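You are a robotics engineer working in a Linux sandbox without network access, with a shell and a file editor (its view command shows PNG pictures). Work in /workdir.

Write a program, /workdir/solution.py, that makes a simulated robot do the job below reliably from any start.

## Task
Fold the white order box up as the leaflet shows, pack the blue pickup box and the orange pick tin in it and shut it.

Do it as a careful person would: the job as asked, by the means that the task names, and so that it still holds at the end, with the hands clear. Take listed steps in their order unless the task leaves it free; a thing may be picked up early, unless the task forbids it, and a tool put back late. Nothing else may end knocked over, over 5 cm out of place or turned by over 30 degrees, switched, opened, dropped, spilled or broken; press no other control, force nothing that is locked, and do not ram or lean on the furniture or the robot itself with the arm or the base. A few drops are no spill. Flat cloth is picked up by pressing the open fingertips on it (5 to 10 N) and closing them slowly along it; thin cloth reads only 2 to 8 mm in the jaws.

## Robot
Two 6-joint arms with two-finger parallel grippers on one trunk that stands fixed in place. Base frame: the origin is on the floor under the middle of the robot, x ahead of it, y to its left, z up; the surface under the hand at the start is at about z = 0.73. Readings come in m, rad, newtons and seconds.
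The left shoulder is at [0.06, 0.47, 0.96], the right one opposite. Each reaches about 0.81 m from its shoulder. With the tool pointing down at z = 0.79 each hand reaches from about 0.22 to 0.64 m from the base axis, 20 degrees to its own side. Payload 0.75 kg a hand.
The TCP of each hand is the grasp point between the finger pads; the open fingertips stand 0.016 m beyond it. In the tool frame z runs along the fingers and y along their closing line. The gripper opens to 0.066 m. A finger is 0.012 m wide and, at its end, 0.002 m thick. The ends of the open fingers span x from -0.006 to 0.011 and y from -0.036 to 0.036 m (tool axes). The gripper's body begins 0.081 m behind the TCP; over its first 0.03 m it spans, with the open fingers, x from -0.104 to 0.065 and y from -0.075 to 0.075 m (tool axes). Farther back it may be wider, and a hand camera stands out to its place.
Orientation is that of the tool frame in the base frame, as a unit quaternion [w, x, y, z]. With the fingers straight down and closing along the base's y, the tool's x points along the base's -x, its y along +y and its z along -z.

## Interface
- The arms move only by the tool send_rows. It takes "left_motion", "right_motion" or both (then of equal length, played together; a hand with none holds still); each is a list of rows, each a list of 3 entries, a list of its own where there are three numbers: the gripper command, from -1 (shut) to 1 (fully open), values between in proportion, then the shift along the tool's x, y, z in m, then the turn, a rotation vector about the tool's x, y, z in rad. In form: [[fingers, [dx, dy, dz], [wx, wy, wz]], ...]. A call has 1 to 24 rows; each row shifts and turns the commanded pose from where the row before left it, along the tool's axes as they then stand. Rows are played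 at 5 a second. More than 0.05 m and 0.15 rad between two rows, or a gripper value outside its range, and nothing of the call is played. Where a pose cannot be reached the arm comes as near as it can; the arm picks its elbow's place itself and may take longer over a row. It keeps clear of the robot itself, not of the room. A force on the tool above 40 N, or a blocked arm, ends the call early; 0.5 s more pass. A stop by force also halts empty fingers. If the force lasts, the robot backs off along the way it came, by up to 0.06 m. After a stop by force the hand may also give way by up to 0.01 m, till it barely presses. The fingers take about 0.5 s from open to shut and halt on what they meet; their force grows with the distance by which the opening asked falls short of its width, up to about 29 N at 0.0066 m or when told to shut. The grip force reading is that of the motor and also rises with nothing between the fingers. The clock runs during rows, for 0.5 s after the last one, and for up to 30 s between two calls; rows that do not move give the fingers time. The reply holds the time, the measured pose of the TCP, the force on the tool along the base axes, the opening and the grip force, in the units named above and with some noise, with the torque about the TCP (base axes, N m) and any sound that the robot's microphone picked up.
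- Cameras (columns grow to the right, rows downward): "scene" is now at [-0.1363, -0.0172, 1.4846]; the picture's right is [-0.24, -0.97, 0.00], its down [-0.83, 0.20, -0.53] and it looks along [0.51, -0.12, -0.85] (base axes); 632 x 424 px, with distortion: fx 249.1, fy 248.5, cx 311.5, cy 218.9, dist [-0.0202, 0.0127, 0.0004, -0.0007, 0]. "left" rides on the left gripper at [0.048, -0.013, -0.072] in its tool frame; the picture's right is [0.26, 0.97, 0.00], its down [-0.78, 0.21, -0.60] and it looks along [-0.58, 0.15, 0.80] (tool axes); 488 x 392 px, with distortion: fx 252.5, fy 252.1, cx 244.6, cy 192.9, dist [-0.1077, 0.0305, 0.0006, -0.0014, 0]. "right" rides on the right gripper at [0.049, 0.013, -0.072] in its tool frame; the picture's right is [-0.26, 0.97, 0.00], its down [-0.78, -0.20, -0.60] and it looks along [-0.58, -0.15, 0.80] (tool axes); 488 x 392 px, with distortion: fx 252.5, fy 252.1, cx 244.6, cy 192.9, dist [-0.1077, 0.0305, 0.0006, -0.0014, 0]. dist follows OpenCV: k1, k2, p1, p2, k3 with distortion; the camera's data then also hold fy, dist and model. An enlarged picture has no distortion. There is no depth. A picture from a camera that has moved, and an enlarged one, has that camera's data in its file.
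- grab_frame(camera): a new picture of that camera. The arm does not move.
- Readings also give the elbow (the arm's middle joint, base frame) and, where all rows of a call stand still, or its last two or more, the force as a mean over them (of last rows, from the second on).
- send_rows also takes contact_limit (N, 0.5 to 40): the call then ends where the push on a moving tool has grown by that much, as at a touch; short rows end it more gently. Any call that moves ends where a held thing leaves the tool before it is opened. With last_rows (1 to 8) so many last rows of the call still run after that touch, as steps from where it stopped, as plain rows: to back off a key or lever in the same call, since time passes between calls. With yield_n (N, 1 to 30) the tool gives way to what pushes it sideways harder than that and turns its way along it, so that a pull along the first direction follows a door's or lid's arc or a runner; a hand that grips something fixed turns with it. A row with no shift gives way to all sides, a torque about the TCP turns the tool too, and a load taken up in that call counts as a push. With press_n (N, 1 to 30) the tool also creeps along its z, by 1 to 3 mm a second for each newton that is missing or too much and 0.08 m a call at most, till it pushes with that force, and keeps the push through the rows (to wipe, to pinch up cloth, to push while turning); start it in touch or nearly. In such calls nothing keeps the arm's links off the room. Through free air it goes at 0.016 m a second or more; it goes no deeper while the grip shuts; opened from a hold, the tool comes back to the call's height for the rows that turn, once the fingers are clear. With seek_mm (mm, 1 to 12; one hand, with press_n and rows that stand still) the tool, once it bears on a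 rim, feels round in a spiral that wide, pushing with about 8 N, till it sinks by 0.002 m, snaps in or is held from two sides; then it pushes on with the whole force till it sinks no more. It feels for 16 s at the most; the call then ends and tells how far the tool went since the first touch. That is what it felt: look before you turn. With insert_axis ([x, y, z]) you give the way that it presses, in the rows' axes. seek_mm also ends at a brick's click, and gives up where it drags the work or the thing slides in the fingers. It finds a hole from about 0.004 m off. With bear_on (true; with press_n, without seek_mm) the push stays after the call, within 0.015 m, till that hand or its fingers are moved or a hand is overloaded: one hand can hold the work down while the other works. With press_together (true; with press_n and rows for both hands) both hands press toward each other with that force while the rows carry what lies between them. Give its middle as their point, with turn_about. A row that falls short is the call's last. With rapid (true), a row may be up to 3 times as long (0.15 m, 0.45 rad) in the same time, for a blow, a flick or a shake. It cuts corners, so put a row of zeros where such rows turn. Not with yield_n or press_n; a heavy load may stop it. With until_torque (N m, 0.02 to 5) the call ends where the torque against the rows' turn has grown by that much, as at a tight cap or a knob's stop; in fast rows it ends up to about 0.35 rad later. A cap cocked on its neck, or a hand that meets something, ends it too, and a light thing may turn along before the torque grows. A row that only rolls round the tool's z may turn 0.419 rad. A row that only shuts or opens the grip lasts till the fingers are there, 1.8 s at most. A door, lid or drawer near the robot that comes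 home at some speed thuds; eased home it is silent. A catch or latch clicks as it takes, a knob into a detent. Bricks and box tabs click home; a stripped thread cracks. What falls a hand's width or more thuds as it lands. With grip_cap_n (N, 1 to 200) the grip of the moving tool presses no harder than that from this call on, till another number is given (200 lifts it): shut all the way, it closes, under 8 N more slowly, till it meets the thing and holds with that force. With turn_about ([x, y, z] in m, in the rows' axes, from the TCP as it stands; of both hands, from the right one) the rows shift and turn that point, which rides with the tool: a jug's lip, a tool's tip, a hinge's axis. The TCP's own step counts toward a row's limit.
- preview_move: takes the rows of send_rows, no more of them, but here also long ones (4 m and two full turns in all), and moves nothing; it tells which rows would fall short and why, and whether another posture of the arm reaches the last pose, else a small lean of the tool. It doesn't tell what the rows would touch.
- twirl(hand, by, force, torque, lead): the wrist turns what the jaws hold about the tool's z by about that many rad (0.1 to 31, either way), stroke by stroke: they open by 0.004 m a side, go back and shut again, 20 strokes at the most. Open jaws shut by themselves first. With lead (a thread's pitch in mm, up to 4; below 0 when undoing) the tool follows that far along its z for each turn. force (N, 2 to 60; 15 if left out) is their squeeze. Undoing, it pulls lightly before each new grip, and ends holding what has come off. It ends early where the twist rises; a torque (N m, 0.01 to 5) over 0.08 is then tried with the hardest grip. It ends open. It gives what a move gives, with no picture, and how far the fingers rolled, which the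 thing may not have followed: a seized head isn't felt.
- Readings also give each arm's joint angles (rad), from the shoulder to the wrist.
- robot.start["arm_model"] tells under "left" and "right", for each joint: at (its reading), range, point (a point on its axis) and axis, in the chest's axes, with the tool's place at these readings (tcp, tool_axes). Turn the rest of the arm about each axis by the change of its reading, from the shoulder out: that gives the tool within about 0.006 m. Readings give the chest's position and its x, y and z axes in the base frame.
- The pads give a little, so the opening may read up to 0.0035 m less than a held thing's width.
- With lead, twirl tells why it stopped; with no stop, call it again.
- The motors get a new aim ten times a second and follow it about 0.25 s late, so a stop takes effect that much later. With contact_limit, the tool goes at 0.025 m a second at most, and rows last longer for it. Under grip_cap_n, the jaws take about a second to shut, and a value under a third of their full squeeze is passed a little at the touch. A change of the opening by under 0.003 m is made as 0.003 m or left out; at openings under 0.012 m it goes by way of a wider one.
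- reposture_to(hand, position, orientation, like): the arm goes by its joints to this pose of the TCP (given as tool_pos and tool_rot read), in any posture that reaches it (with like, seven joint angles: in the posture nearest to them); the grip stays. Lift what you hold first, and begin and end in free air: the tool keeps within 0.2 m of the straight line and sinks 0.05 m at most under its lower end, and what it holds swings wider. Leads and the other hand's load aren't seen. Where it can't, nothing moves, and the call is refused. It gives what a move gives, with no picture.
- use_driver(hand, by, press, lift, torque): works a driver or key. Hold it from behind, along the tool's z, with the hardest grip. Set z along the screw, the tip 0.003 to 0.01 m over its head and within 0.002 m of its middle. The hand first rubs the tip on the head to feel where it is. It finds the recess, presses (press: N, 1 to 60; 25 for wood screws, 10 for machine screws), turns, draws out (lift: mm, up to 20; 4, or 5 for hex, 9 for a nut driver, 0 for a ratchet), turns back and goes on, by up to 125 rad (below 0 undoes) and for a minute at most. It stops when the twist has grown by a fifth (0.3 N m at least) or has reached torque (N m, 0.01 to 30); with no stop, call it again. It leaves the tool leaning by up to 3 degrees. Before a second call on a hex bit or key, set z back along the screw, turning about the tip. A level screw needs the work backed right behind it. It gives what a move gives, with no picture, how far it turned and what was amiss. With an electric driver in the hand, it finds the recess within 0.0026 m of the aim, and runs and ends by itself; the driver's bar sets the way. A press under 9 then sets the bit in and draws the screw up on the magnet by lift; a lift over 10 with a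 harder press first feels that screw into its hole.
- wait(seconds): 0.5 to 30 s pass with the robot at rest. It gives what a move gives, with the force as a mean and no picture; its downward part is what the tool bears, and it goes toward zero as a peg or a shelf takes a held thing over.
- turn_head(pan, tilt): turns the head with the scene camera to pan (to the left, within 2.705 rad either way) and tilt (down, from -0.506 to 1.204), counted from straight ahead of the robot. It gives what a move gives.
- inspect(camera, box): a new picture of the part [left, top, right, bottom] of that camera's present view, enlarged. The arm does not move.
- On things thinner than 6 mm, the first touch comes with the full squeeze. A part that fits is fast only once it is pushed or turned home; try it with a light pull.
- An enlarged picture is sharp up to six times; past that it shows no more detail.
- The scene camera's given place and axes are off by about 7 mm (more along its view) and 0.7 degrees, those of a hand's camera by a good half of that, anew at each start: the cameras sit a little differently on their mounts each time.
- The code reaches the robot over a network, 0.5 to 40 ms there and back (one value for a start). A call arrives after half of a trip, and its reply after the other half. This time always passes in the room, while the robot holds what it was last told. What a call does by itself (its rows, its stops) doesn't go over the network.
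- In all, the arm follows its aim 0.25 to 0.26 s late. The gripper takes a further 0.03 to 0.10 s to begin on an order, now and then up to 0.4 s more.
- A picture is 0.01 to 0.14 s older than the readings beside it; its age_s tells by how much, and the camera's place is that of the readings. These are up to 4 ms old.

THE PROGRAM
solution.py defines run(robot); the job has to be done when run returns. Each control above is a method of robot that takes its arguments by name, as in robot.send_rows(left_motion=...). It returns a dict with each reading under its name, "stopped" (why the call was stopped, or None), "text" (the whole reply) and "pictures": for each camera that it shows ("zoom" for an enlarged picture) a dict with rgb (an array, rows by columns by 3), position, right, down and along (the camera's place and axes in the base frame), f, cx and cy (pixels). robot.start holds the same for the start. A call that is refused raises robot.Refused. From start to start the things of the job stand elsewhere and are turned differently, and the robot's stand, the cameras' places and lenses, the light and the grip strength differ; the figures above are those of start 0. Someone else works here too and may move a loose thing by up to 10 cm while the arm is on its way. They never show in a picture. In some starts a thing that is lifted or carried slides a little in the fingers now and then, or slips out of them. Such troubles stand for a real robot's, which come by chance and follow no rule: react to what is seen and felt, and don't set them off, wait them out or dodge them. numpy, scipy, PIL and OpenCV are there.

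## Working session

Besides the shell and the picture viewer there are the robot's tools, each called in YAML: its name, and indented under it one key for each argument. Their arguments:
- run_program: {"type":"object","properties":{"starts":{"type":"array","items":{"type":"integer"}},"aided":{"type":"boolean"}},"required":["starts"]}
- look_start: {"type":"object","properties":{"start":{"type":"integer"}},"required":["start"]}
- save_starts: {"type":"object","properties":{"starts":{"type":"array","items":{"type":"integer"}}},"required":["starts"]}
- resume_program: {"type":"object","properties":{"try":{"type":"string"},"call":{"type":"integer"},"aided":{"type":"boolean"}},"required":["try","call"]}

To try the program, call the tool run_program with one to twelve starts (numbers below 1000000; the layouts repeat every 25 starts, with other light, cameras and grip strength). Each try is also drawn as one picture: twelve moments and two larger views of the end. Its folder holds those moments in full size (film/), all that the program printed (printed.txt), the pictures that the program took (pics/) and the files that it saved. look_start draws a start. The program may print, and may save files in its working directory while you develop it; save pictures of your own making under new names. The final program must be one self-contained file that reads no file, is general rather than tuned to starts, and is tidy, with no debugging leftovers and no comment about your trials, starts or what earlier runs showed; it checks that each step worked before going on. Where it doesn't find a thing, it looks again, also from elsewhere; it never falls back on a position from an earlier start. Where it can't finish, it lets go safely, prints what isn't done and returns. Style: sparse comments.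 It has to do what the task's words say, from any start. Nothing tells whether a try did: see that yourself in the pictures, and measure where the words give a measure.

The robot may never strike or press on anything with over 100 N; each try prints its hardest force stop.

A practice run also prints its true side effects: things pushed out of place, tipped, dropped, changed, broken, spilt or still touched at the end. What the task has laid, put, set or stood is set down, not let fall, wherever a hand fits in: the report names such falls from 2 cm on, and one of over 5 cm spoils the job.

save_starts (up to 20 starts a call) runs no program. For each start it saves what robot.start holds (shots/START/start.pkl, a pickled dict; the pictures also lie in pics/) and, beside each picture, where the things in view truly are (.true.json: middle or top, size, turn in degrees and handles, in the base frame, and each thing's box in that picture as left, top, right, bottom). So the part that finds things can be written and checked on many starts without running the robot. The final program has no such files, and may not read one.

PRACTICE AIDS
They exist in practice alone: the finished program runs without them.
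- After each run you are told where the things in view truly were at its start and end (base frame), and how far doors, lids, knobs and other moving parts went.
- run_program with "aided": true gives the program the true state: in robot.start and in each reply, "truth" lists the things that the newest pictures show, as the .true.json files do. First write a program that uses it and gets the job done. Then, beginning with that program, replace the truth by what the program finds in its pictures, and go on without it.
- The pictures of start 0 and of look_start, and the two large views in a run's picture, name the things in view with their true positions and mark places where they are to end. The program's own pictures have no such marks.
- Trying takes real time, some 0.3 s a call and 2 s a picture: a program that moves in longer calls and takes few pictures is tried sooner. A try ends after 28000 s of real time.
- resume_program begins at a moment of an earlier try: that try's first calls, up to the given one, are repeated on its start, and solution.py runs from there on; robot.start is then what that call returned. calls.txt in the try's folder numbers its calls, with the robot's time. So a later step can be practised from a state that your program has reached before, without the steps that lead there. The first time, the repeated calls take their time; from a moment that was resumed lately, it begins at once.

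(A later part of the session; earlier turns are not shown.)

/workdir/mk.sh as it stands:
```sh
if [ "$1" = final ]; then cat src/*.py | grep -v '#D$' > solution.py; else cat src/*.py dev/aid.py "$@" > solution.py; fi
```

```bash
cd /workdir && cat src/c_see.py src/c_see2.py src/d_eyes.py
```

```text
class View:
    """A picture without distortion, its camera, and the pixels where the robot hides the view."""

    def __init__(self, picture):
        self.K = np.array([[picture['f'], 0, picture['cx']], [0, picture.get('fy', picture['f']), picture['cy']], [0, 0, 1]])
        self.p = np.array(picture['position'], float)
        self.R = Rot.from_matrix(np.column_stack([picture[k] for k in ('right', 'down', 'along')])).as_matrix()
        rgb = np.ascontiguousarray(picture['rgb'])
        self.rgb = rgb if picture.get('dist') is None else cv2.undistort(rgb, self.K, np.array(picture['dist']))
        self.log = np.log(cv2.GaussianBlur(self.rgb.astype(np.float32), (0, 0), 0.7) + 8)
        self.size = self.rgb.shape[:2]
        self.hidden = np.zeros(self.size, np.uint8)

    def seen_from(self, p, R):
        view = copy.copy(self)
        view.p, view.R = p, R
        return view

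    def nudged(self, by):
        return self.seen_from(self.p + by[:3], rotv(by[3:]) @ self.R)

    def project(self, P):
        d = (P - self.p) @ self.R
        return d[..., :2] / np.maximum(d[..., 2:], 0.01) * self.K[[0, 1], [0, 1]] + self.K[:2, 2], d[..., 2]

    def cover(self, mask, points):
        xy = np.clip(self.project(points)[0], -4000, 4000)
        return cv2.fillConvexPoly(mask, cv2.convexHull(np.int32(xy * 8)), 1, shift=3)


def sample(image, xy, how=cv2.INTER_LINEAR, outside=0):
    xy = xy.astype(np.float32)
    return cv2.remap(image, xy[..., 0], xy[..., 1], how, borderValue=outside)


def draw(view, box):
    """Which panel each pixel shows and how near, the side of each panel that the camera sees, and the panels' axes."""
    R, t = folded = fold(box.angles)
    axes = box.B @ R
    facing = np.sign(np.einsum('ij,ij->i', view.p - box.c - t @ box.B.T * MM, axes[:, :, 2]))
    label, near = np.full(view.size, -1, np.int16), np.zeros(view.size, np.float32)
    for i, name in enumerate(NAMES):
        P = box.place(np.full(len(PANELS[name][3]), i), [(u, v, HALF * facing[i]) for u, v in PANELS[name][3]], folded)
        depth, ahead = (P - view.p) @ view.R[:, 2] - 0.02, []
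        for a, b, da, db in zip(P, np.roll(P, -1, 0), depth, np.roll(depth, -1)):
            ahead += [a] * int(da > 0) + [a + (b - a) * da / (da - db) for _ in range(int(da * db < 0))]
        if len(ahead) < 3:
            continue
        xy = view.project(np.array(ahead))[0]
        (left, top), (right, bottom) = np.clip([xy.min(0) - 1, xy.max(0) + 2], 0, view.size[::-1]).astype(int)
        if right > left and bottom > top:
            part = np.s_[top:bottom, left:right]
            inside = cv2.fillPoly(np.zeros(label[part].shape, np.uint8), [np.int32((xy - [left, top]) * 8)], 1, shift=3)
            plane = axes[i, :, 2] @ view.R @ np.linalg.inv(view.K) / (axes[i, :, 2] @ (P[0] - view.p) + 1e-9)
            nearness = np.minimum(plane[0] * np.arange(left, right) + (plane[1] * np.arange(top, bottom) + plane[2])[:, None], 1 / max(depth.min(), 0.001))
            front = (inside > 0) & (nearness > near[part])
            label[part][front], near[part][front] = i, nearness[front]
    return label, near, facing, axes


class Edges:
    """The box's edges that a view should show: free ones against the table, steps in shade, and the dark bands of cut edges."""

    def __init__(self, view, box):
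        self.label, near, facing, axes = draw(view, box)
        folded, normals = fold(box.angles), axes[:, :, 2] * facing[:, None]
        sight = view.p - box.place(OWNER, POINTS, folded)
        band = np.einsum('ni,nij,nj->n', sight, axes[OWNER], np.cross(ALONG, Z)) / np.linalg.norm(sight, axis=1)
        band = CUT & (band > 0.6) & (view.p[2] - sight[:, 2] > TABLE + 0.012)
        points = POINTS + HALF * (facing[OWNER] * ~band)[:, None] * Z
        xy, depth = view.project(box.place(OWNER, points, folded))
        along = view.project(box.place(OWNER, points + ALONG, folded))[0] - xy
        length = np.linalg.norm(along, axis=1) + 1e-9
        out = along[:, ::-1] * [1, -1] * -(facing[OWNER] / length)[:, None]
        pixel = depth / view.K[0, 0] / MM
        gap = np.maximum(2.5, 2.0 / pixel)

        def at(image, way, outside=0):
            return sample(image, (xy + out * (gap * way)[:, None])[:, None], cv2.INTER_NEAREST, outside)[:, 0]
        inner, outer, farther = (at(self.label, way, -2) for way in (-1, 1, 2.2))
        behind = 1 / np.maximum(at(near, 1), 1e-3) - depth
        bent = np.einsum('ij,ij->i', normals[OWNER], normals[outer]) < 0.8
        free = (outer == -1) & (farther == -1) & ~band
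        keep = np.where(band, at(near, 0) * (depth - 0.008) < 1,
                        (inner == OWNER) & (free | (outer >= 0) & (behind > -0.004) & (bent | (behind > 0.012))))
        keep &= (depth > 0.03) & (length * pixel > 0.3) & (at(self.label, -2, -2) > -2) & (at(view.hidden, 0) == 0)
        self.view, self.owner, self.points, self.xy, self.out = view, OWNER[keep], points[keep], xy[keep], out[keep]
        self.free, self.band, self.pixel = free[keep], band[keep], pixel[keep]

    def contrast(self, steps):
        """How strong an edge there is so many pixels outside each point."""
        if not len(self.xy):
            return np.zeros((0, len(steps)))
        line, along = self.xy[:, None] + self.out[:, None] * steps[:, None], self.out[:, ::-1] * [1, -1]

        def tone(way):
            return sum(sample(self.view.log, line + (self.out * np.reshape(way, (-1, 1)) + along * b)[:, None]) for b in (-1.5, 0, 1.5)) / 3
        rise = tone(1) - tone(-1)
        strength = np.where(self.free[:, None], rise[..., 1] - 2 * rise[..., 0], np.abs(rise[..., 0]))
        if self.band.any():
            a, b, c = (tone(way * (1.2 + 1.8 / self.pixel))[..., 2] for way in (-1, 0, 1))
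            strength = np.where(self.band[:, None], 0.4 * (np.minimum(a, c) + (a + c) / 2) - 0.8 * b, strength)
        return strength

    def search(self, reach):
        """Move each point to the likeliest edge within reach (pixels)."""
        steps = np.arange(-reach - 1, reach + 1.01, 0.5)
        strength = self.contrast(steps)
        a, b, c = strength[:, :-2], strength[:, 1:-1], strength[:, 2:]
        merit = np.where((b >= a) & (b > c), np.tanh(b / 0.35) * np.exp(-0.5 * (steps[1:-1] / reach) ** 2), 0)
        k, rows = merit.argmax(1), np.arange(len(merit))
        a, b, c = a[rows, k], b[rows, k], c[rows, k]
        self.off = steps[k + 1] + np.clip(0.25 * (a - c) / np.minimum(a - 2 * b + c, -1e-6), -0.5, 0.5)
        self.found = self.xy + self.out * self.off[:, None]
        self.weight = np.clip((b - 0.05) / 0.2, 0, 1) * (merit[rows, k] > 0) * np.where(self.free | self.band, 1, 0.5)
        return self

    def miss(self, box, view, folded):
        return ((view.project(box.place(self.owner, self.points, folded))[0] - self.found) * self.out).sum(1)

    def share(self):
        worth = np.where(self.free | self.band, 1, 0.25)
        return float(worth[(self.weight > 0.2) & (np.abs(self.off) < 1.5)].sum() / max(worth.sum(), 30))

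    def support(self):
        """For each point, from -1 to 1, whether the picture has an edge there."""
        strength = self.contrast(np.arange(-2, 2.1)).max(1, initial=0)
        return np.where(self.free | self.band, np.tanh((strength - 0.14) / 0.1), 0.5 * np.tanh((strength - 0.07) / 0.07))


def fit(model, sigma, reaches):
    """Least squares on the edges. model(x) gives a box and its views; x is expected within sigma of zero."""
    def miss(x):
        box, views = model(x * sigma)
        folded = fold(box.angles)
        return np.concatenate([e.miss(box, view, folded) for e, view in zip(edges, views)])
    x, one = np.zeros(len(sigma)), np.eye(len(sigma))
    for reach in reaches:
        box, views = model(x * sigma)
        edges = [Edges(view, box).search(reach) for view in views]
        r, step = miss(x), 0 * x
        J = np.column_stack([(miss(x + d * 1e-3) - r) / 1e-3 for d in one])
        for _ in range(6):
            w = np.concatenate([e.weight for e in edges]) / (1 + ((r + J @ step) / (0.3 * reach)) ** 2) / reach ** 2
            step = -np.linalg.solve(J.T @ (J * w[:, None]) + one, J.T @ (w * r) + x)
        x = x + step
    return x * sigma, edges


def find_fingers(view):
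    """How far a hand camera truly sits from its given place; the view is in the tool's frame and shows the open fingers."""
    down, lines = np.linspace(2, 26, 13)[:, None], []
    for s in (1, -1):
        for start, way, steps, off in (((0, 33, 0), X, np.linspace(-3.5, 3.5, 6)[:, None], Z), ((-4.82, 33, 0), (-0.351, 0.094, -1), down, -X),
                                       ((4.82, 35.84, 0), (0.213, 0.395, -1), down, (1, 0.5, 0.6))):
            lines += [np.array([start + t * way, way, off]) * [1, s, 1] * MM for t in steps]
    P, along, off = np.transpose(lines, (1, 0, 2))
    xy = view.project(P)[0]
    out = (view.project(P + along)[0] - xy)[:, ::-1] * [1, -1]
    out *= np.sign(((view.project(P + off)[0] - xy) * out).sum(1, keepdims=True)) / np.linalg.norm(out, axis=1, keepdims=True)
    grey, best = cv2.GaussianBlur(view.rgb.astype(np.float32).mean(2), (0, 0), 0.7), np.zeros(3)
    for step, count, apart, image in ((1, 12, 2.5, np.log(grey + 8)), (0.25, 8, 1, grey / 300)):
        grid = best + np.array(list(itertools.product(np.arange(-count, count + 1), repeat=3))) * step * MM
        xy = view.project(P - grid[:, None])[0]
        best = grid[np.tanh(sample(image, xy + apart * out) - sample(image, xy - apart * out)).sum(1).argmax()]
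    return best


class Item:
    """A thing to pack: a block (mm), told from what lies round it by a hue, and its spot in the tray (mm)."""

    def __init__(self, name, size, hue, spot):
        self.name, self.size, self.hue, self.spot = name, np.array(size) * MM, np.float32(hue), spot

    def across(self, view, places, gap):
        """The hue inside and outside the four sides of the outline; a place is the middle of the foot and the yaw."""
        angle, half = places[:, 3:] + np.arange(4) * np.pi / 2, np.resize(self.size[:2], 4)[:, None] / 2
        out = np.stack([np.cos(angle), np.sin(angle), 0 * angle], -1)
        middle = places[:, None, :3] + out * half
        middle[((view.p - middle) * out).sum(-1) < 0] += self.size[2] * Z
        P = middle[:, :, None] + (np.cross(Z, out) * half[::-1])[:, :, None] * np.linspace(-0.7, 0.7, 5)[:, None]
        way = out[:, :, None] * (gap + view.project(P)[1][..., None] / view.K[0, 0])
        return np.array([sample(view.tint, view.project(P + t * way)[0].reshape(-1, 20, 2), outside=np.nan).reshape(-1, 4, 5) for t in (-2.5, -1, 1, 2.5)])

    def sharpness(self, views, places, gap):
        steps = [(b - c) / (np.maximum(np.abs(a - d), np.abs(b - c)) + 0.03) for a, b, c, d in (self.across(view, places, gap) for view in views)]
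        sides = np.nan_to_num(steps).mean(3)
        return sides.max(0).mean(1) + sides.max(0).min(1) + sides.mean((0, 2))

    def proof(self, views, place):
        """The share of the ground round the outline, on its worst side, that has less of the hue than nearly all within."""
        sides = []
        for view in views:
            inner, outer = np.split(self.across(view, place[None], 0.002)[:, 0], 2)
            sides.append((outer < np.percentile(np.nan_to_num(inner, nan=9), 12) - 0.01).mean((0, 2)))
        return (np.max(sides, 0).min() + np.max(sides, 0).mean()) / 2

    def find(self, views, middle, reach):
        """The item's place within reach of the middle, or None."""
        for view in views:
            view.tint = np.where(view.hidden, np.nan, view.log @ self.hue)
        xs, ys = (np.arange(m - r, m + r, 0.007) for m, r in zip(middle, np.resize(reach, 2)))
        layers = [np.array(list(itertools.product(xs, ys, [TABLE + 0.006], [yaw * DEG]))) for yaw in range(0, 180, 15)]
        places, scores = np.vstack(layers), np.concatenate([self.sharpness(views, layer, 0.005) for layer in layers])
        steps, found = np.array(list(itertools.product((0, -1, 1), repeat=4))) * [1, 1, 1.5, 25], []
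        for _ in range(16):
            place = places[scores.argmax()]
            scores[np.linalg.norm((places - place) * [1, 1, 0, 0.03], axis=1) < 0.02] = -9
            for gap in (4, 4, 3, 3, 2, 2, 2, 1.5, 1.5, 1, 1, 0.5):
                near = place + steps * gap * MM / 2
                near[:, 2] = np.clip(near[:, 2], TABLE - 0.002, TABLE + 0.012)
                place = near[self.sharpness(views, near, gap * MM).argmax()]
            found.append(place)
        proofs = np.array([self.proof(views, place) for place in found])
        best = (proofs + 0.4 * self.sharpness(views, np.array(found), 0.001)).argmax()
        self.scores = np.sort(proofs[[np.linalg.norm(p[:2] - found[best][:2]) > 0.04 for p in found]])[-1:].round(2), proofs[best].round(2)  #D
        return found[best] if proofs[best] > 0.74 else None


GOODS = Item('blue pickup box', (100, 52, 21), (-0.5, 0, 0.5), (-28, -15)), Item('orange pick tin', (59, 41, 17), (1, -1.35, 0.35), (38, -20))


CELL = 0.004
PLAN = np.stack(np.meshgrid(np.arange(-0.1, 1.2, CELL), np.arange(-0.75, 0.95, CELL), TABLE, indexing='ij'), -1)[:, :, 0]
CUBE = np.array(list(itertools.product((-1, 1), repeat=3)))
# Hand poses over the blank for calibration: place (mm), lean along u and v, roll (degrees).
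SURVEY = {'left': [(-100, 270, 130, -10, -30, -20), (60, 130, 70, 0, 30, -170), (-80, 100, 130, 40, -40, 100),
                   (-160, 160, 110, 40, 15, -60), (-10, -190, 90, 10, -35, 40), (-60, -120, 50, -15, -25, 10)],
          'right': [(-60, -140, 70, 40, -35, 160), (-40, -190, 60, -5, 15, 80), (-70, -190, 80, 20, 40, 80),
                    (-110, -90, 50, -25, 40, 10), (-150, 60, 140, 20, 35, -50), (-160, -90, 90, 30, -10, 70)]}


def corners(box):
    return [box.place(np.full(len(panel[3]), i), np.pad(panel[3], ((0, 0), (0, 1)))) for i, panel in enumerate(PANELS.values())]


def warmth(view):
    """For each pixel: 1 where it is warmer and lighter than the table, -1 where it is like it, 0 where hidden."""
    tone = view.log[..., 0] - 0.88 * view.log[..., 1]
    xy = view.project(PLAN[95:190:2, 110:340:2])[0]
    table = sample(tone, xy)[sample(view.hidden, xy, cv2.INTER_NEAREST, 1) == 0]
    return np.tanh((tone - np.percentile(table, 15) - 0.1) / 0.04) * (view.hidden == 0)


def locate(view, box, turns, reach):
    """Where the box's shadow on the table, as the camera casts it, best matches what isn't table."""
    seen = sample(warmth(view), view.project(PLAN)[0]).astype(np.float32)
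    best, home = (-np.inf,), np.round((box.c - PLAN[0, 0])[:2] / CELL).astype(int)
    count = int(reach / CELL)
    seen = cv2.getRectSubPix(seen, (2 * (count + 130) + 1,) * 2, (int(home[1]), int(home[0])))
    for turn in turns:
        shadow = np.zeros((261, 261), np.uint8)
        for P in corners(Box(box.c, box.yaw + turn * DEG, box.angles)):
            P = view.p + (P - view.p) * (view.p[2] - TABLE) / (view.p[2] - P[:, 2:])
            cv2.fillPoly(shadow, [np.int32(((P - PLAN[tuple(home)])[:, 1::-1] / CELL + 130) * 8)], 1, shift=3)
        pattern = 2.0 * shadow - cv2.dilate(shadow, np.ones((11, 11))) - 0.75 * cv2.erode(shadow, np.ones((11, 11)))
        _, score, _, at = cv2.minMaxLoc(cv2.matchTemplate(seen, np.float32(pattern / np.abs(pattern).sum()), cv2.TM_CCORR))
        best = max(best, (score, turn, at))
    score, turn, at = best
    return Box(box.c[:2] + (np.array(at[::-1]) - count) * CELL, box.yaw + turn * DEG, box.angles), score


def moved(box, by, names=()):
    return Box(box.c[:2] + by[:2], box.yaw + by[2], {**box.angles, **{name: box.angles[name] + a for name, a in zip(names, by[3:])}})


def track(views, box, changes, fixed=(), far=False):
    """Fit the box to the scene's view and those of the hands; the creases in changes should have moved to those angles, but may not have."""
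    bare, old, box = [np.minimum(warmth(view), 0) for view in views], box.angles, box.but(changes)
    expected = box.angles

    def merit(box, views):
        edges = [Edges(view, box) for view in views]
        return sum(e.support().sum() + table[e.label >= 0].sum() * np.median(np.r_[e.pixel, 1]) ** 2 / 40 for e, table in zip(edges, bare))

    def refine(box, reaches):
        loose = [name for name in NAMES[1:] if name not in fixed and (name in changes or box.angles[name] > 2)]

        def model(x):
            return moved(box, x, loose), views[:1] + [view.nudged(by) for view, by in zip(views[1:], x[3 + len(loose):].reshape(-1, 6))]
        sigma = [0.01, 0.01, 0.05] + [5 if name in changes else 2 for name in loose] + ([0.002] * 3 + [0.005] * 3) * len(views[1:])
        return model(fit(model, np.array(sigma), reaches)[0])
    found = locate(views[0], box, np.arange(-48, 49, 3) if far else np.arange(-12, 13, 2), 0.2 if far else 0.045)[0]
    box, seen = max((refine(start, (10, 7, 4)) for start in (found, box)), key=lambda fitted: merit(*fitted))
    box = max([box] + [box.but({name: old[name] + (angle - old[name]) * t for name, angle in changes.items()}) for t in np.linspace(1, 0, 9)],
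              key=lambda box: merit(box, seen))
    for _ in range(3):
        edges, before = [Edges(view, box) for view in seen], box
        owner, support = np.concatenate([e.owner for e in edges]), np.concatenate([e.support() for e in edges])
        for name in NAMES[1:]:
            if name not in fixed and (name in changes or support[owner == NAMES.index(name)].sum() < -3):
                angles = np.r_[box.angles[name], 0:max(112, expected[name] + 8):3 if name in ('back wall', 'lid') else 6]
                box = max((box.but({name: a}) for a in angles), key=lambda b: merit(b, seen) - min(abs(b.angles[name] - expected[name]), 40) / 8)
        if 'lid' in changes:
            back, lid = box.angles['back wall'], box.angles['lid']
            box = max((box.bent(back + d, lid - d * k) for d in range(-36, 37, 4) for k in (1.05, 1.25) if -5 <= back + d < 95), key=lambda b: merit(b, seen))
        box, seen = refine(box, (7, 5, 3, 2))
        if all(abs(box.angles[name] - before.angles[name]) < 5 for name in NAMES):
            break
    return box, [Edges(view, box).search(2) for view in seen]


class Camera:
    """A hand's camera: its given and its true place in the tool's frame."""

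    def __init__(self, arm, picture):
        view, self.arm = View(picture), arm
        self.given = self.true = view.seen_from(arm.R.T @ (view.p - arm.tip), arm.R.T @ view.R)

    def shoot(self, robot):
        """A view, and the joints' readings for it."""
        view = View(robot.grab_frame(camera=self.arm.name)['pictures'][self.arm.name])
        R = view.R @ self.given.R.T
        return view, self.arm.ik(view.p - R @ self.given.p, R)[0]

    def learn(self, views):
        """Find the fingers, which stay put in these views."""
        still = copy.copy(self.given)
        still.rgb = np.max([view.rgb for view in views], 0)
        grey = still.rgb.mean(2)
        still.hidden = cv2.dilate(np.uint8(grey < 0.5 * np.percentile(grey, 70)), np.ones((15, 15)))
        self.true = still.seen_from(still.p + find_fingers(still), still.R)

    def turned(self, by):
        return self.true.seen_from(rotv(by) @ self.true.p, rotv(by) @ self.true.R)

    def placed(self, view, q, by=np.zeros(9)):
        p, R = self.arm.chain(q + self.arm.offset + by[:6])[:2]
        true = self.turned(by[6:])
        view = view.seen_from(p + R @ true.p, R @ true.R)
        view.hidden = true.hidden
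        return view


class Eyes(Motion):
    def __init__(self, robot):
        super().__init__(robot)
        self.scene, self.fix = View(robot.start['pictures']['scene']), np.zeros(6)
        self.cameras = {arm: Camera(arm, robot.start['pictures'][arm.name]) for arm in self.arms}
        self.fixed, self.calibrated = (), False

    def mask(self, view):
        view.cover(view.hidden, np.array([(x, y, 0.835) for x in (-0.3, 0.197) for y in (-0.7, 0.7)]))
        for arm in self.arms:
            joints = arm.chain(arm.q)[3]
            fingers = [np.array([(x, s * (arm.opening / 2 + y), z) for xs, ys, z in (((-0.009, 0.009), (-0.004, 0.007), 0.004), ((-0.028, 0.028), (-0.002, 0.034), -0.06), ((-0.028, 0.028), (-0.002, 0.034), -0.1))
                                 for x in xs for y in ys]) for s in (1, -1)]
            parts = [np.vstack([joints[i] + CUBE * r, joints[k] + CUBE * r]) for i, k, r in ((1, 2, 0.05), (2, 4, 0.033))]
            for part in parts + [arm.tip + points @ arm.R.T for points in (*fingers, HULL[:16] * 1.08, np.vstack([HULL[:8], HULL[16:]]) * 1.08)]:
                view.cover(view.hidden, part)
        return view

    def zoom(self, points, margin=0.06):
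        """An enlarged view of the scene round these points."""
        xy = self.scene.project((points[:, None] + CUBE * margin * [1, 1, 0]).reshape(-1, 3))[0]
        size = np.array(self.scene.size[::-1])
        half = np.array([3, 2]) * int(np.clip(np.ceil((np.ptp(xy, axis=0) / [6, 4]).max()), 18, size[0] // 6))
        middle = np.clip((xy.min(0) + xy.max(0)) // 2, half, size - half).astype(int)
        reply = self.robot.inspect(camera='scene', box=np.r_[middle - half, middle + half].tolist())
        return self.mask(View(reply['pictures']['zoom']).nudged(self.fix))

    def look(self, changes=None):
        """Bring the model of the box up to date; parked hands look too."""
        hands = [self.shoot(arm) for arm in self.arms if self.calibrated and arm.parked()]
        for far in (False, True):
            self.views = [self.zoom(np.vstack(corners(self.box) + corners(self.box.but(changes or {}))), 0.18 if far else 0.05)] + hands
            box, edges = track(self.views, self.box, changes or {}, self.fixed if self.calibrated else NAMES, far)
            self.shares = [round(e.share(), 1) for e in edges]  #D
            if edges[0].share() > (0.3 if far and len(hands) == 2 else 0.5):
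                self.box = box
                return box
        raise Failed('the order box was lost from sight')

    def find_blank(self):
        for pan in (0, 0.5, -0.5, None):
            view = self.zoom(np.array([[0.15, -0.3, TABLE], [0.7, 0.6, TABLE]]))
            box = locate(view, Box((0.42, 0.1), 0), range(-180, 180, 4), 0.3)[0]
            x, (edges,) = fit(lambda x: (moved(box, x), [view]), np.array([0.02, 0.02, 0.1]), (10, 6, 4, 3))
            if edges.share() > 0.4:
                return moved(box, x)
            if pan is not None:
                self.take(self.robot.turn_head(pan=pan, tilt=0.95))
                self.scene = View(self.robot.grab_frame(camera='scene')['pictures']['scene'])
        raise Failed('the flat order box was not found')

    def shoot(self, arm):
        return self.cameras[arm].placed(*self.cameras[arm].shoot(self.robot))

    def find(self, item):
        """Look for an item from the head, and then through the right hand's camera from over the table."""
        arm, views = self.right, [self.zoom(np.array([[0.25, -0.45, TABLE], [0.7, 0.2, TABLE]]))]
        for spot in (None, (0.36, -0.29), self.box.at(-20, -70)[:2], (0.52, -0.27), (0.3, -0.18), (0.52, -0.12), (0.4, -0.4)):
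            if spot is not None:
                self.travel(arm, arm.finger(np.r_[spot, TABLE + 0.14]).but(w=JAWS))
            views.append(self.shoot(arm))
            place = item.find(views[:1] + views[1:][-2:], (0.48, -0.15), (0.3, 0.45))
            self.keep('goods', (views[:1] + views[1:][-2:], item.name, place))  #D
            if place is not None:
                return place
        raise Failed(f'the {item.name} was not found')

    def calibrate(self):
        """Find the joints' offsets and the cameras' true places from pictures of the flat blank."""
        box = self.box
        shots, scenes = [], [self.zoom(np.vstack(corners(box)))]
        for arm, camera in self.cameras.items():
            for u, v, z, a, b, roll in SURVEY[arm.name]:
                self.travel(arm, Pose(box.at(u, v, z), box.B @ frame([np.tan(a * DEG), np.tan(b * DEG), -1], [-sin(roll), cos(roll), 0])))
                shots.append((arm, *camera.shoot(self.robot)))
            self.park(arm)
            shots.append((arm, *camera.shoot(self.robot)))
            camera.learn([view for owner, view, _ in shots if owner is arm])
        scenes.append(self.zoom(np.vstack(corners(box))))
        own = {self.left: np.s_[9:18], self.right: np.s_[18:]}

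        def model(x):
            return moved(box, x), [self.cameras[arm].placed(view, q, x[own[arm]]) for arm, view, q in shots] + [scene.nudged(x[3:9]) for scene in scenes]
        sigma = np.array([0.02, 0.02, 0.04] + [0.007, 0.007, 0.007, 0.012, 0.012, 0.012] + [0.02, 0.01, 0.01, 0.04, 0.03, 0.04, 0.003, 0.003, 0.003] * 2)
        x, edges = fit(model, sigma, (40, 28, 20, 14, 10, 7, 5, 4, 3))
        self.keep('cal', (shots, scenes, box, [c.true for c in self.cameras.values()]))  #D
        self.say('cal', round(min(e.share() for e in edges), 1))  #D
        if np.median([e.share() for e in edges]) < 0.4 or min(e.share() for e in edges[-2:]) < 0.5:
            raise Failed('the pictures of the blank do not agree')
        self.fix, self.calibrated = x[3:9], True
        for arm, camera in self.cameras.items():
            arm.correct(x[own[arm]][:6])
            camera.true = camera.turned(x[own[arm]][6:])
        self.box = moved(box, x)
```

```bash
cd /workdir && cat res.py mv.py v/tr.py mont.py rep.py; for s in 11 4 15 33; do echo == $s; cat runs/080_start$s/printed.txt | cut -c1-420; done
```

```text
"""python res.py RUN_startS[:stage][,...] stage [stop] : build solution.py that resumes there; prints the call numbers"""
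import sys,pickle,base64,zlib,os
st=[pickle.load(open(f'runs/{d.split(":")[0]}/state.pkl','rb'))[0][(d.split(':')+[sys.argv[2]])[1]] for d in sys.argv[1].split(',')]
open('v/extra.py','w').write(f"import base64, zlib\nRESUME = pickle.loads(zlib.decompress(base64.b64decode({base64.b64encode(zlib.compress(pickle.dumps(st)))!r})))\nSTOP = {(sys.argv[3:] or [None])[0]!r}\n")
os.system('sh mk.sh v/extra.py'); print('calls',[s['calls'] for s in st])
"""python mv.py RUN_startS first last [l|r]: tips in the box frame per call"""
import sys,pickle,numpy as np,cv2
np.set_printoptions(precision=0,suppress=True,linewidth=200)
for n,w,stop,arms,b in pickle.load(open(f'runs/{sys.argv[1]}/state.pkl','rb'))[1]:
    if int(sys.argv[2])<=n<=int(sys.argv[3]):
        t=''
        for h,(tip,R,o,sq,ap,aR,aw,F) in zip('lr',arms):
            if h in (sys.argv[4:] or ['lr'])[0]: t+=f" | {h} {b['B'].T@(tip-b['c'])*1000} d{b['B'].T@(tip-ap)*1000} r{b['B'].T@cv2.Rodrigues(R@aR.T)[0].ravel()*57.3} w{o*1000:.1f}/{aw*1000:.0f} g{sq:.0f} F{b['B'].T@F}"
        print(n,w,(stop or '')[:30],t.replace('.  ',' ').replace('. ',' ').replace('.]',']'))
exec(open('dev/u1.py').read())
ims=[]; show=sys.argv[2].split(',') if len(sys.argv)>2 else []; first={}; only=len(sys.argv)>3
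for d,i,(_,(views,was,names,fixed,call),truth,fresh,T) in looks(sys.argv[1]):
    key=f'{d[9:]}:{call}'
    if only and key not in show: continue
    t0=time.time(); b,E=track(views,was,names,fixed); err=np.r_[(b.c-truth.c)[:2]*1000,(b.yaw-truth.yaw)/DEG]; f=first.setdefault(d,err*(not only))
    bad=' '.join(f'{SHORT[n]}{truth.angles[n]:.0f}{b.angles[n]-truth.angles[n]:+.0f}' for n in NAMES if n in fresh and abs(b.angles[n]-truth.angles[n])>(2.5 if n in names else 5))
    if bad or np.abs(err-f).max()>2.2 or E[0].share()<0.7 or key in show: print(key,f'{time.time()-t0:.1f}s sh',[round(e.share(),1) for e in E],(err-f).round(1),bad,'|',' '.join(f'{SHORT[n]}{b.angles[n]:.0f}' for n in names))
    if key in show:
        row=[overlay(e.view,e,424/e.view.size[0]) for e in E]; row=np.hstack(row); ims.append(np.pad(row,((0,0),(0,1700-row.shape[1]),(0,0))))
if ims: sheet(ims,1)
import sys,glob,cv2,numpy as np
d=sorted(glob.glob('runs/*'))[-1] if sys.argv[1]=='last' else glob.glob('runs/%s*'%sys.argv[1])[0]
pat=sys.argv[2] if len(sys.argv)>2 else 'zoom'
f=sorted(x for x in glob.glob(d+'/pics/*.png') if any(p in x.split('/')[-1] for p in pat.split(',')) and '000_' not in x)
if len(sys.argv)>3: f=eval('f['+sys.argv[3]+']')
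W=int(sys.argv[4]) if len(sys.argv)>4 else 520
ims=[]
for x in f:
    im=cv2.imread(x); im=cv2.resize(im,(W,int(W*0.7)),interpolation=cv2.INTER_AREA); im=(255*(im/255.)**0.8).astype(np.uint8)
    cv2.putText(im,x.split('/')[-1][:-4],(4,16),0,0.5,(0,255,255),1); ims.append(im)
n=min(len(ims),1600//W if len(ims)!=4 else 2)
while len(ims)%n: ims.append(ims[0]*0)
cv2.imwrite('v/m.png',np.vstack([np.hstack(ims[i:i+n]) for i in range(0,len(ims),n)])); print(d,len(f))
def rep(f,*pairs):
    s=open(f).read()
    for a,b in zip(pairs[::2],pairs[1::2]):
        assert s.count(a)==1,(f,s.count(a),a[:70])
        s=s.replace(a,b)
    open(f,'w').write(s)
def between(f,a,b,new):
    s=open(f).read(); assert s.count(a)==1,(s.count(a),a); i=s.index(a); j=s.index(b,i+1) if b else len(s)
    open(f,'w').write(s[:i]+new+s[j:])
== 11

[5] found385 114 29  ERR -10 6 0.7;
[14] 439 115 18  ERR -9 6 0.5;
[23] 438 116 14  ERR -9 7 0.7; cal 0.7 w66/66;
[81] calibrated443 107 13  ERR -4 -3 -0.0;
[86] 443 107 13 ; engaged 50 [50, 2] w0/52; pried RS33 w0/51;
[106] 443 108 13 RS8; engaged 48 [49, 0] w50/0; pried LS32 w50/0;
[130] 443 108 13 LS7; engaged 46 [48, 1] w37/0; swept RS136 w35/0;
[164] 438 108 16 RS70;
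[175] 436 117 13 ; engaged 48 [48, 2] w0/38; swept LS134 w0/36;
[207] 442 119 15 LS68;
[218] 419 107 3 ;
[229] 404 109 -1 ;
[240] 397 109 -2 ; round RBE170 w14/0; round LBE167 w16/0;
[263] 397 109 -2 RBE90 LBE87; round RFE171 w0/15; round LFE169 w0/16;
[286] 397 109 -2 RFE92 LFE91; tipped LS92 FW39 w3/0;
[308] 394 101 -6 LS90 FW15; over FW90 WT66 IW14 w3/57; down FW90 WT97 IW60 LFE90 RFE90 w3/34; vice FW90 WT70 IW110 w3/9;   heard: click, click
 press 2 WT82 [93.0, 2.0, 47.0] w0/9;
[363] 399 98 -6 LBE88 RBE91; gripped ? L-1 LF1 w2/8; A BW90 L22 LF-0 w2/10;
[394] 404 88 -7 BW53 L76 LF-17 ERR 0 -3 0.2 !BW59-5 !L71+5;
[397] 404 91 -7 BW39 L93 LF-20; r 5 w2/8;
[411] 332 6 -88 BW36 L90 ERR -27 -1 0.1 !BW52-16 !L52+39 !LBE88-88 !RBE90-90 !RLW-0+108;[0.5, 0.4]
[415] 333 7 -89 BW50 L54;[0.5, 0.5]
[426] 331 7 -89 BW45 L43; taken BW40 L50 LLW1 RLW0 w2/2; rolled BW40 L50 LLW69 RLW63 w2/2; round BW37 L54 LLW118 w40/2;starting over: a wing was not pinched flat
  at 467 ['fold_wings:1210', 'wrap:1185']

[481] 333 18 -96 BW38 L47 RLW57 LLW71;
[495] 340 10 -90 BW61 L117 ERR -27 1 -0.2 !BW42+18 !L56+62 !LF5+43 !LBE87-81 !RBE90-90 !RLW56+18;[0.5, 0.4]
[499] 352 8 -89 BW51 L49 !BW46+5 !L54-5;
[512] 331 9 -89 BW43 L49; taken BW44 L48 LLW69 RLW57 w2/2; rolled BW43 L47 LLW68 RLW65 w2/2; round BW44 L46 LLW71 w40/2;starting over: a wing was not pinched flat
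  at 555 ['fold_wings:1210', 'wrap:1185']

[569] 312 -23 -76 BW45 L43 RLW74 LLW71;[0.6, 0.6, 0.5]
[583] 332 7 -89 BW29 L62 ERR -27 0 0.0 !BW48-19 !L51+12 !LF4+38 !LBE87-87 !RBE90-90;[0.6, 0.3]
[587] 345 7 -89 BW53 L48 !BW47+6 !L54-6;[0.6, 0.5]
[600] 328 10 -89 BW44 L48; taken BW44 L48 LLW71 RLW72 w2/2; rolled BW41 L47 LLW69 RLW64 w2/2; round BW40 L50 LLW117 w39/2;starting over: a wing was not pinched flat
  at 643 ['fold_wings:1210', 'wrap:1185']

[657] 331 18 -95 BW40 L47 RLW60 LLW75; taken BW40 L47 LLW74 RLW60 w2/2; rolled BW42 L50 LLW67 RLW67 w2/2; round BW43 L49 LLW73 w40/2;starting over: a wing was not pinched flat
  at 698 ['fold_wings:1210', 'wrap:1185']

[712] 310 -15 -80 BW46 L44 RLW77 LLW74 !L48-4 !LF-9+9 !RBE90-11;Not done: not folded: right lid wing, left lid wing
  at 712 ['work:1415', 'make_wings:1387', 'until:1351']
== 4

[5] found421 106 10  ERR 4 7 -0.5;
[14] 436 118 12  ERR 4 6 -0.4; cal 0.5 w66/66;
[70] calibrated429 104 12  ERR -3 -8 -0.7;
[75] 429 104 12 ;
[86] 436 113 13 ; engaged 50 [49, 1] w0/51; pried RS33 w0/50;
[106] 437 113 13 RS8; engaged 48 [48, 1] w52/0; pried LS27 w52/0;
[130] 437 112 13 LS5; engaged 46 [45, 1] w38/0; swept RS134 w35/0;
[164] 430 111 16 RS67;
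[175] 435 115 13 ; engaged 48 [48, 1] w0/37; swept LS125 w0/36;
[207] 445 118 17 LS61;
[218] 442 118 14 ; swept LS139 w0/36;
[246] 443 118 14 LS73;
[257] 415 108 3 ;
[268] 405 107 -0 ;
[279] 401 108 -1 ; round RBE167 w16/0; round LBE166 w16/0;
[302] 402 109 -1 RBE87 LBE86;
[313] 398 109 -2 ; round RFE172 w0/14; round LFE167 w0/16;
[336] 398 110 -2 RFE92 LFE89; tipped LS92 FW41 w3/0;
[360] 398 102 -7 LS90 FW15; over FW91 WT64 IW13 w3/56; down FW90 WT97 IW59 LFE90 RFE90 w3/33; vice FW90 WT70 IW110 w3/9;   heard: click, click
 press 2 WT80 [95.0, 2.0, 46.0] w0/9;
[415] 402 98 -6 LBE86 RBE87; gripped ? L-2 LF0 w2/8; A BW90 L22 LF0 w2/9;
[446] 406 89 -7 BW49 L79 LF-16 !BW55-6 !L73+6;
[449] 406 91 -7 BW38 L95 LF-21; r 7 w2/8;
[463] 364 12 -88 BW57 L47 !BW53+4 !L51-4;[0.6, 0.5]
[467] 331 4 -89 BW53 L51;[0.7, 0.5]
[478] 330 5 -88 BW41 L49; taken BW40 L50 LLW1 RLW1 w2/2; rolled BW42 L52 LLW70 RLW62 w2/2; round BW41 L52 LLW69 w40/2;starting over: a wing was not pinched flat
  at 519 ['fold_wings:1210', 'wrap:1185']

[533] 316 -24 -76 BW41 L49 RLW71 LLW70;
[547] 356 10 -89 BW46 L51;[0.7, 0.4]
[551] 351 10 -89 BW49 L53 !LF2+33;[0.7, 0.5]
[564] 340 10 -89 BW43 L50;[0.7, 0.6, 0.5] taken BW43 L49 LLW69 RLW69 w2/2; rolled BW41 L49 LLW68 RLW64 w2/2; round BW42 L48 LLW71 w42/2;starting over: a wing was not pinched flat
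  at 607 ['fold_wings:1210', 'wrap:1185']

[621] 321 -22 -76 BW42 L49 RLW75 LLW72;
[635] 348 9 -89 BW45 L51;[0.7, 0.5]
[639] 349 13 -89 BW47 L54;[0.7, 0.5]
[652] 342 8 -89 BW43 L50;[0.7, 0.6, 0.5] taken BW44 L49 LLW70 RLW73 w2/2; rolled BW42 L48 LLW70 RLW62 w2/2; round BW43 L48 LLW75 w40/2;starting over: a wing was not pinched flat
  at 695 ['fold_wings:1210', 'wrap:1185']

[709] 323 -24 -77 BW41 L49 RLW75 LLW76;[0.7, 0.6, 0.5]
[723] 364 8 -88 BW51 L48 !L52-4;[0.6, 0.5]
[727] 352 11 -89 BW52 L52;[0.7, 0.5]
[740] 335 9 -89 BW42 L50;[0.7, 0.5, 0.4] taken BW43 L49 LLW75 RLW73 w2/2; rolled BW41 L49 LLW69 RLW62 w2/2; round BW42 L48 LLW76 w40/2;starting over: a wing was not pinched flat
  at 783 ['fold_wings:1210', 'wrap:1185']

[797] 317 -25 -77 BW41 L50 RLW76 LLW77;Not done: not folded: right lid wing, left lid wing
  at 797 ['work:1415', 'make_wings:1387', 'until:1351']
== 15

[5] found457 124 -6  ERR 4 -5 0.3;
[16] 429 118 8  ERR 4 -5 0.0;
[25] 432 120 11  ERR 4 -5 0.1; cal 0.7 w66/66;
[81] calibrated423 125 11  ERR -5 -1 -0.1;
[86] 423 125 11 ;
[97] 432 123 12 ; engaged 50 [49, 1] w0/51; pried RS33 w0/51;
[117] 433 123 12 RS8; engaged 48 [48, 0] w51/0; pried LS30 w50/0;
[141] 433 124 11 LS6; engaged 46 [47, 0] w38/0; swept RS135 w37/0;
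[175] 427 124 14 RS68; engaged 48 [48, 1] w0/36; swept LS126 w0/35;
[207] 437 128 18 LS63;
[218] 437 119 13 ; swept LS141 w0/36;
[246] 438 119 13 LS76;
[257] 417 108 3 ;
[268] 403 108 -0 ;
[279] 397 109 -2 ; round RBE168 w15/0;starting over: stopped in row 11 (left hand): the force on the tool passed its limit at 40 N (the readings are from after the stop); the commanded pose is now the measured one
  at 292 ['ears:947', 'go:266', 'move:256']

[306] 428 91 -6 RBE87 LBE16;
[317] 398 109 -3 ; round RBE166 w16/0; round LBE168 w16/0;
[340] 398 110 -3 RBE92 LBE88; round RFE165 w0/15; round LFE167 w0/16;
[363] 399 109 -3 RFE88 LFE90; tipped LS92 FW40 w4/0;
[385] 396 99 -7 LS91 FW15; over FW90 WT63 IW14 w3/56; down FW90 WT98 IW56 LFE90 RFE90 w3/33; vice FW90 WT70 IW110 w3/9;   heard: click, click
 press 2 WT81 [92.0, 5.0, 38.0] w0/9;
[440] 400 100 -8 LBE89 RBE92; gripped ? L-1 LF1 w2/8; A BW90 L26 LF0 w2/8;
[471] 398 95 -8 BW41 L91 LF-19; r 12 w2/8;
[485] 385 12 -88 BW54 L58 !LF-13+24;
[489] 337 6 -89 BW57 L50 ERR 8 2 -0.4 !BW51+6 !L53-4 !RBE92+10;[0.6, 0.5]
[500] 327 7 -89 BW39 L44; taken BW38 L46 LLW2 RLW1 w2/2; rolled BW42 L50 LLW68 RLW65 w2/2; round BW43 L48 LLW68 w42/2;starting over: a wing was not pinched flat
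  at 541 ['fold_wings:1210', 'wrap:1185']

[555] 305 -24 -76 BW43 L43 RLW71 LLW69;[0.7, 0.5, 0.7]
[569] 360 10 -89 BW42 L56 !BW46-4 !L51+4 !LF6+46;
[573] 351 11 -89 BW49 L52;
[586] 329 10 -89 BW42 L44; taken BW42 L45 LLW68 RLW70 w2/2; rolled BW42 L50 LLW69 RLW65 w2/2; round BW43 L49 LLW72 w40/2;starting over: a wing was not pinched flat
  at 627 ['fold_wings:1210', 'wrap:1185']

[641] 309 -22 -76 BW41 L47 RLW73 LLW73;
[655] 353 8 -89 BW45 L50 !L54-4;
[659] 354 11 -89 BW46 L54;
[672] 337 9 -89 BW39 L48; taken BW42 L45 LLW72 RLW73 w2/2; rolled BW42 L50 LLW69 RLW64 w2/2; round BW44 L49 LLW75 w40/2;starting over: a wing was not pinched flat
  at 713 ['fold_wings:1210', 'wrap:1185']

[727] 320 -22 -77 BW42 L46 RLW75 LLW76;[0.7, 0.5, 0.7]
[741] 351 8 -89 BW47 L48 !L52-4;
[745] 352 12 -90 BW49 L50;
[758] 335 9 -89 BW42 L44; taken BW42 L45 LLW75 RLW74 w2/2; rolled BW42 L50 LLW70 RLW64 w2/2; round BW44 L49 LLW75 w40/2;starting over: a wing was not pinched flat
  at 801 ['fold_wings:1210', 'wrap:1185']

[815] 337 -17 -76 BW89 L91 RLW70 LLW83 ERR 19 7 0.0 !BW42+47 !L46+45 !LF-4+17 !RBE92-19 !RLW75-5;[0.5, 0.5, 0.5]Not done: not folded: right lid wing, left lid wing
  at 815 ['work:1415', 'make_wings:1387', 'until:1351']
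== 33

[5] found313 135 13  ERR -7 -3 -0.2;
[16] 430 121 12  ERR -7 -4 -0.1; cal 0.8 w66/66;
[72] calibrated439 129 13  ERR 3 5 0.8;
[77] 439 129 13 ; engaged 50 [48, 0] w0/52; pried RS33 w0/52;
[97] 441 130 13 RS8; engaged 48 [47, 0] w52/0; pried LS30 w51/0;
[121] 441 131 13 LS6; engaged 46 [47, 0] w37/0; swept RS136 w35/0;
[155] 435 132 16 RS69;
[166] 436 123 13 ; engaged 48 [47, 0] w0/37; swept LS120 w0/36;
[198] 447 125 18 LS60;
[209] 438 119 13 ; swept LS140 w0/36;
[237] 439 119 13 LS74;
[248] 421 108 3 ;
[259] 404 109 -0 ;
[270] 397 109 -2 ; round RBE167 w16/0; round LBE15 w14/0;
[294] 365 256 -32 RBE83 LBE10 !RBE87-4;
[310] 344 194 -30 ;
[323] 368 130 -13 ;
[334] 393 120 -7 ; round RBE167 w14/0; round LBE167 w15/0;
[357] 393 120 -7 RBE91 LBE87;
[368] 391 112 -4 ; round RFE167 w0/16; round LFE167 w0/15;
[391] 392 111 -4 RFE90 LFE89; tipped LS92 FW40 w3/0;
[413] 388 102 -8 LS91 FW13; over FW90 WT64 IW14 w3/57; down FW90 WT97 IW57 LFE90 RFE90 w3/33; vice FW90 WT70 IW110 w3/9;   heard: click, click
 press 2 WT81 [87.0, 3.0, 42.0] w0/9;
[468] 389 100 -8 LBE86 RBE92; gripped ? L-2 LF1 w2/8; A BW90 L23 LF0 w2/9;
[499] 390 95 -8 BW45 L85 LF-18 !BW53-8 !L77+8;
[502] 390 98 -8 BW39 L93 LF-21; r 7 w2/8;
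[516] 366 19 -88 BW52 L53 !L57-4;
[520] 335 8 -89 BW49 L58;
[531] 330 9 -89 BW42 L45; taken BW40 L48 LLW0 RLW1 w2/2; rolled BW42 L50 LLW65 RLW67 w2/2; round BW43 L49 LLW67 w40/2;starting over: a wing was not pinched flat
  at 572 ['fold_wings:1210', 'wrap:1185']

[586] 312 -24 -76 BW42 L47 RLW72 LLW68 !RBE91-13;
[600] 361 8 -89 BW52 L47 !BW48+4 !L52-5;
[604] 344 9 -90 BW52 L50;
[615] 329 11 -90 BW43 L47; taken BW43 L47 LLW66 RLW70 w2/2; rolled BW41 L46 LLW67 RLW65 w2/2; round BW42 L44 LLW69 w40/2;starting over: a wing was not pinched flat
  at 656 ['fold_wings:1210', 'wrap:1185']

[670] 310 -24 -77 BW43 L44 RLW75 LLW69 !LF-9+11;[0.6, 0.5, 0.8]
[684] 357 9 -89 BW44 L52;
[688] 359 10 -90 BW52 L49 !BW47+5 !L54-5;
[701] 328 12 -90 BW43 L48; taken BW43 L47 LLW68 RLW72 w2/2; rolled BW41 L48 LLW69 RLW63 w2/2; round BW42 L46 LLW72 w39/2;starting over: a wing was not pinched flat
  at 744 ['fold_wings:1210', 'wrap:1185']

[758] 310 -20 -78 BW43 L45 RLW75 LLW73;[0.7, 0.5, 0.8]
[772] 354 9 -89 BW47 L50;
[776] 352 8 -90 BW49 L52;
[789] 333 11 -89 BW43 L48; taken BW43 L47 LLW72 RLW72 w2/2; rolled BW41 L47 LLW69 RLW63 w2/2; round BW42 L46 LLW71 w39/2;starting over: a wing was not pinched flat
  at 832 ['fold_wings:1210', 'wrap:1185']

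[846] 314 -22 -77 BW41 L48 RLW76 LLW71;Not done: not folded: right lid wing, left lid wing
  at 846 ['work:1415', 'make_wings:1387', 'until:1351']
```

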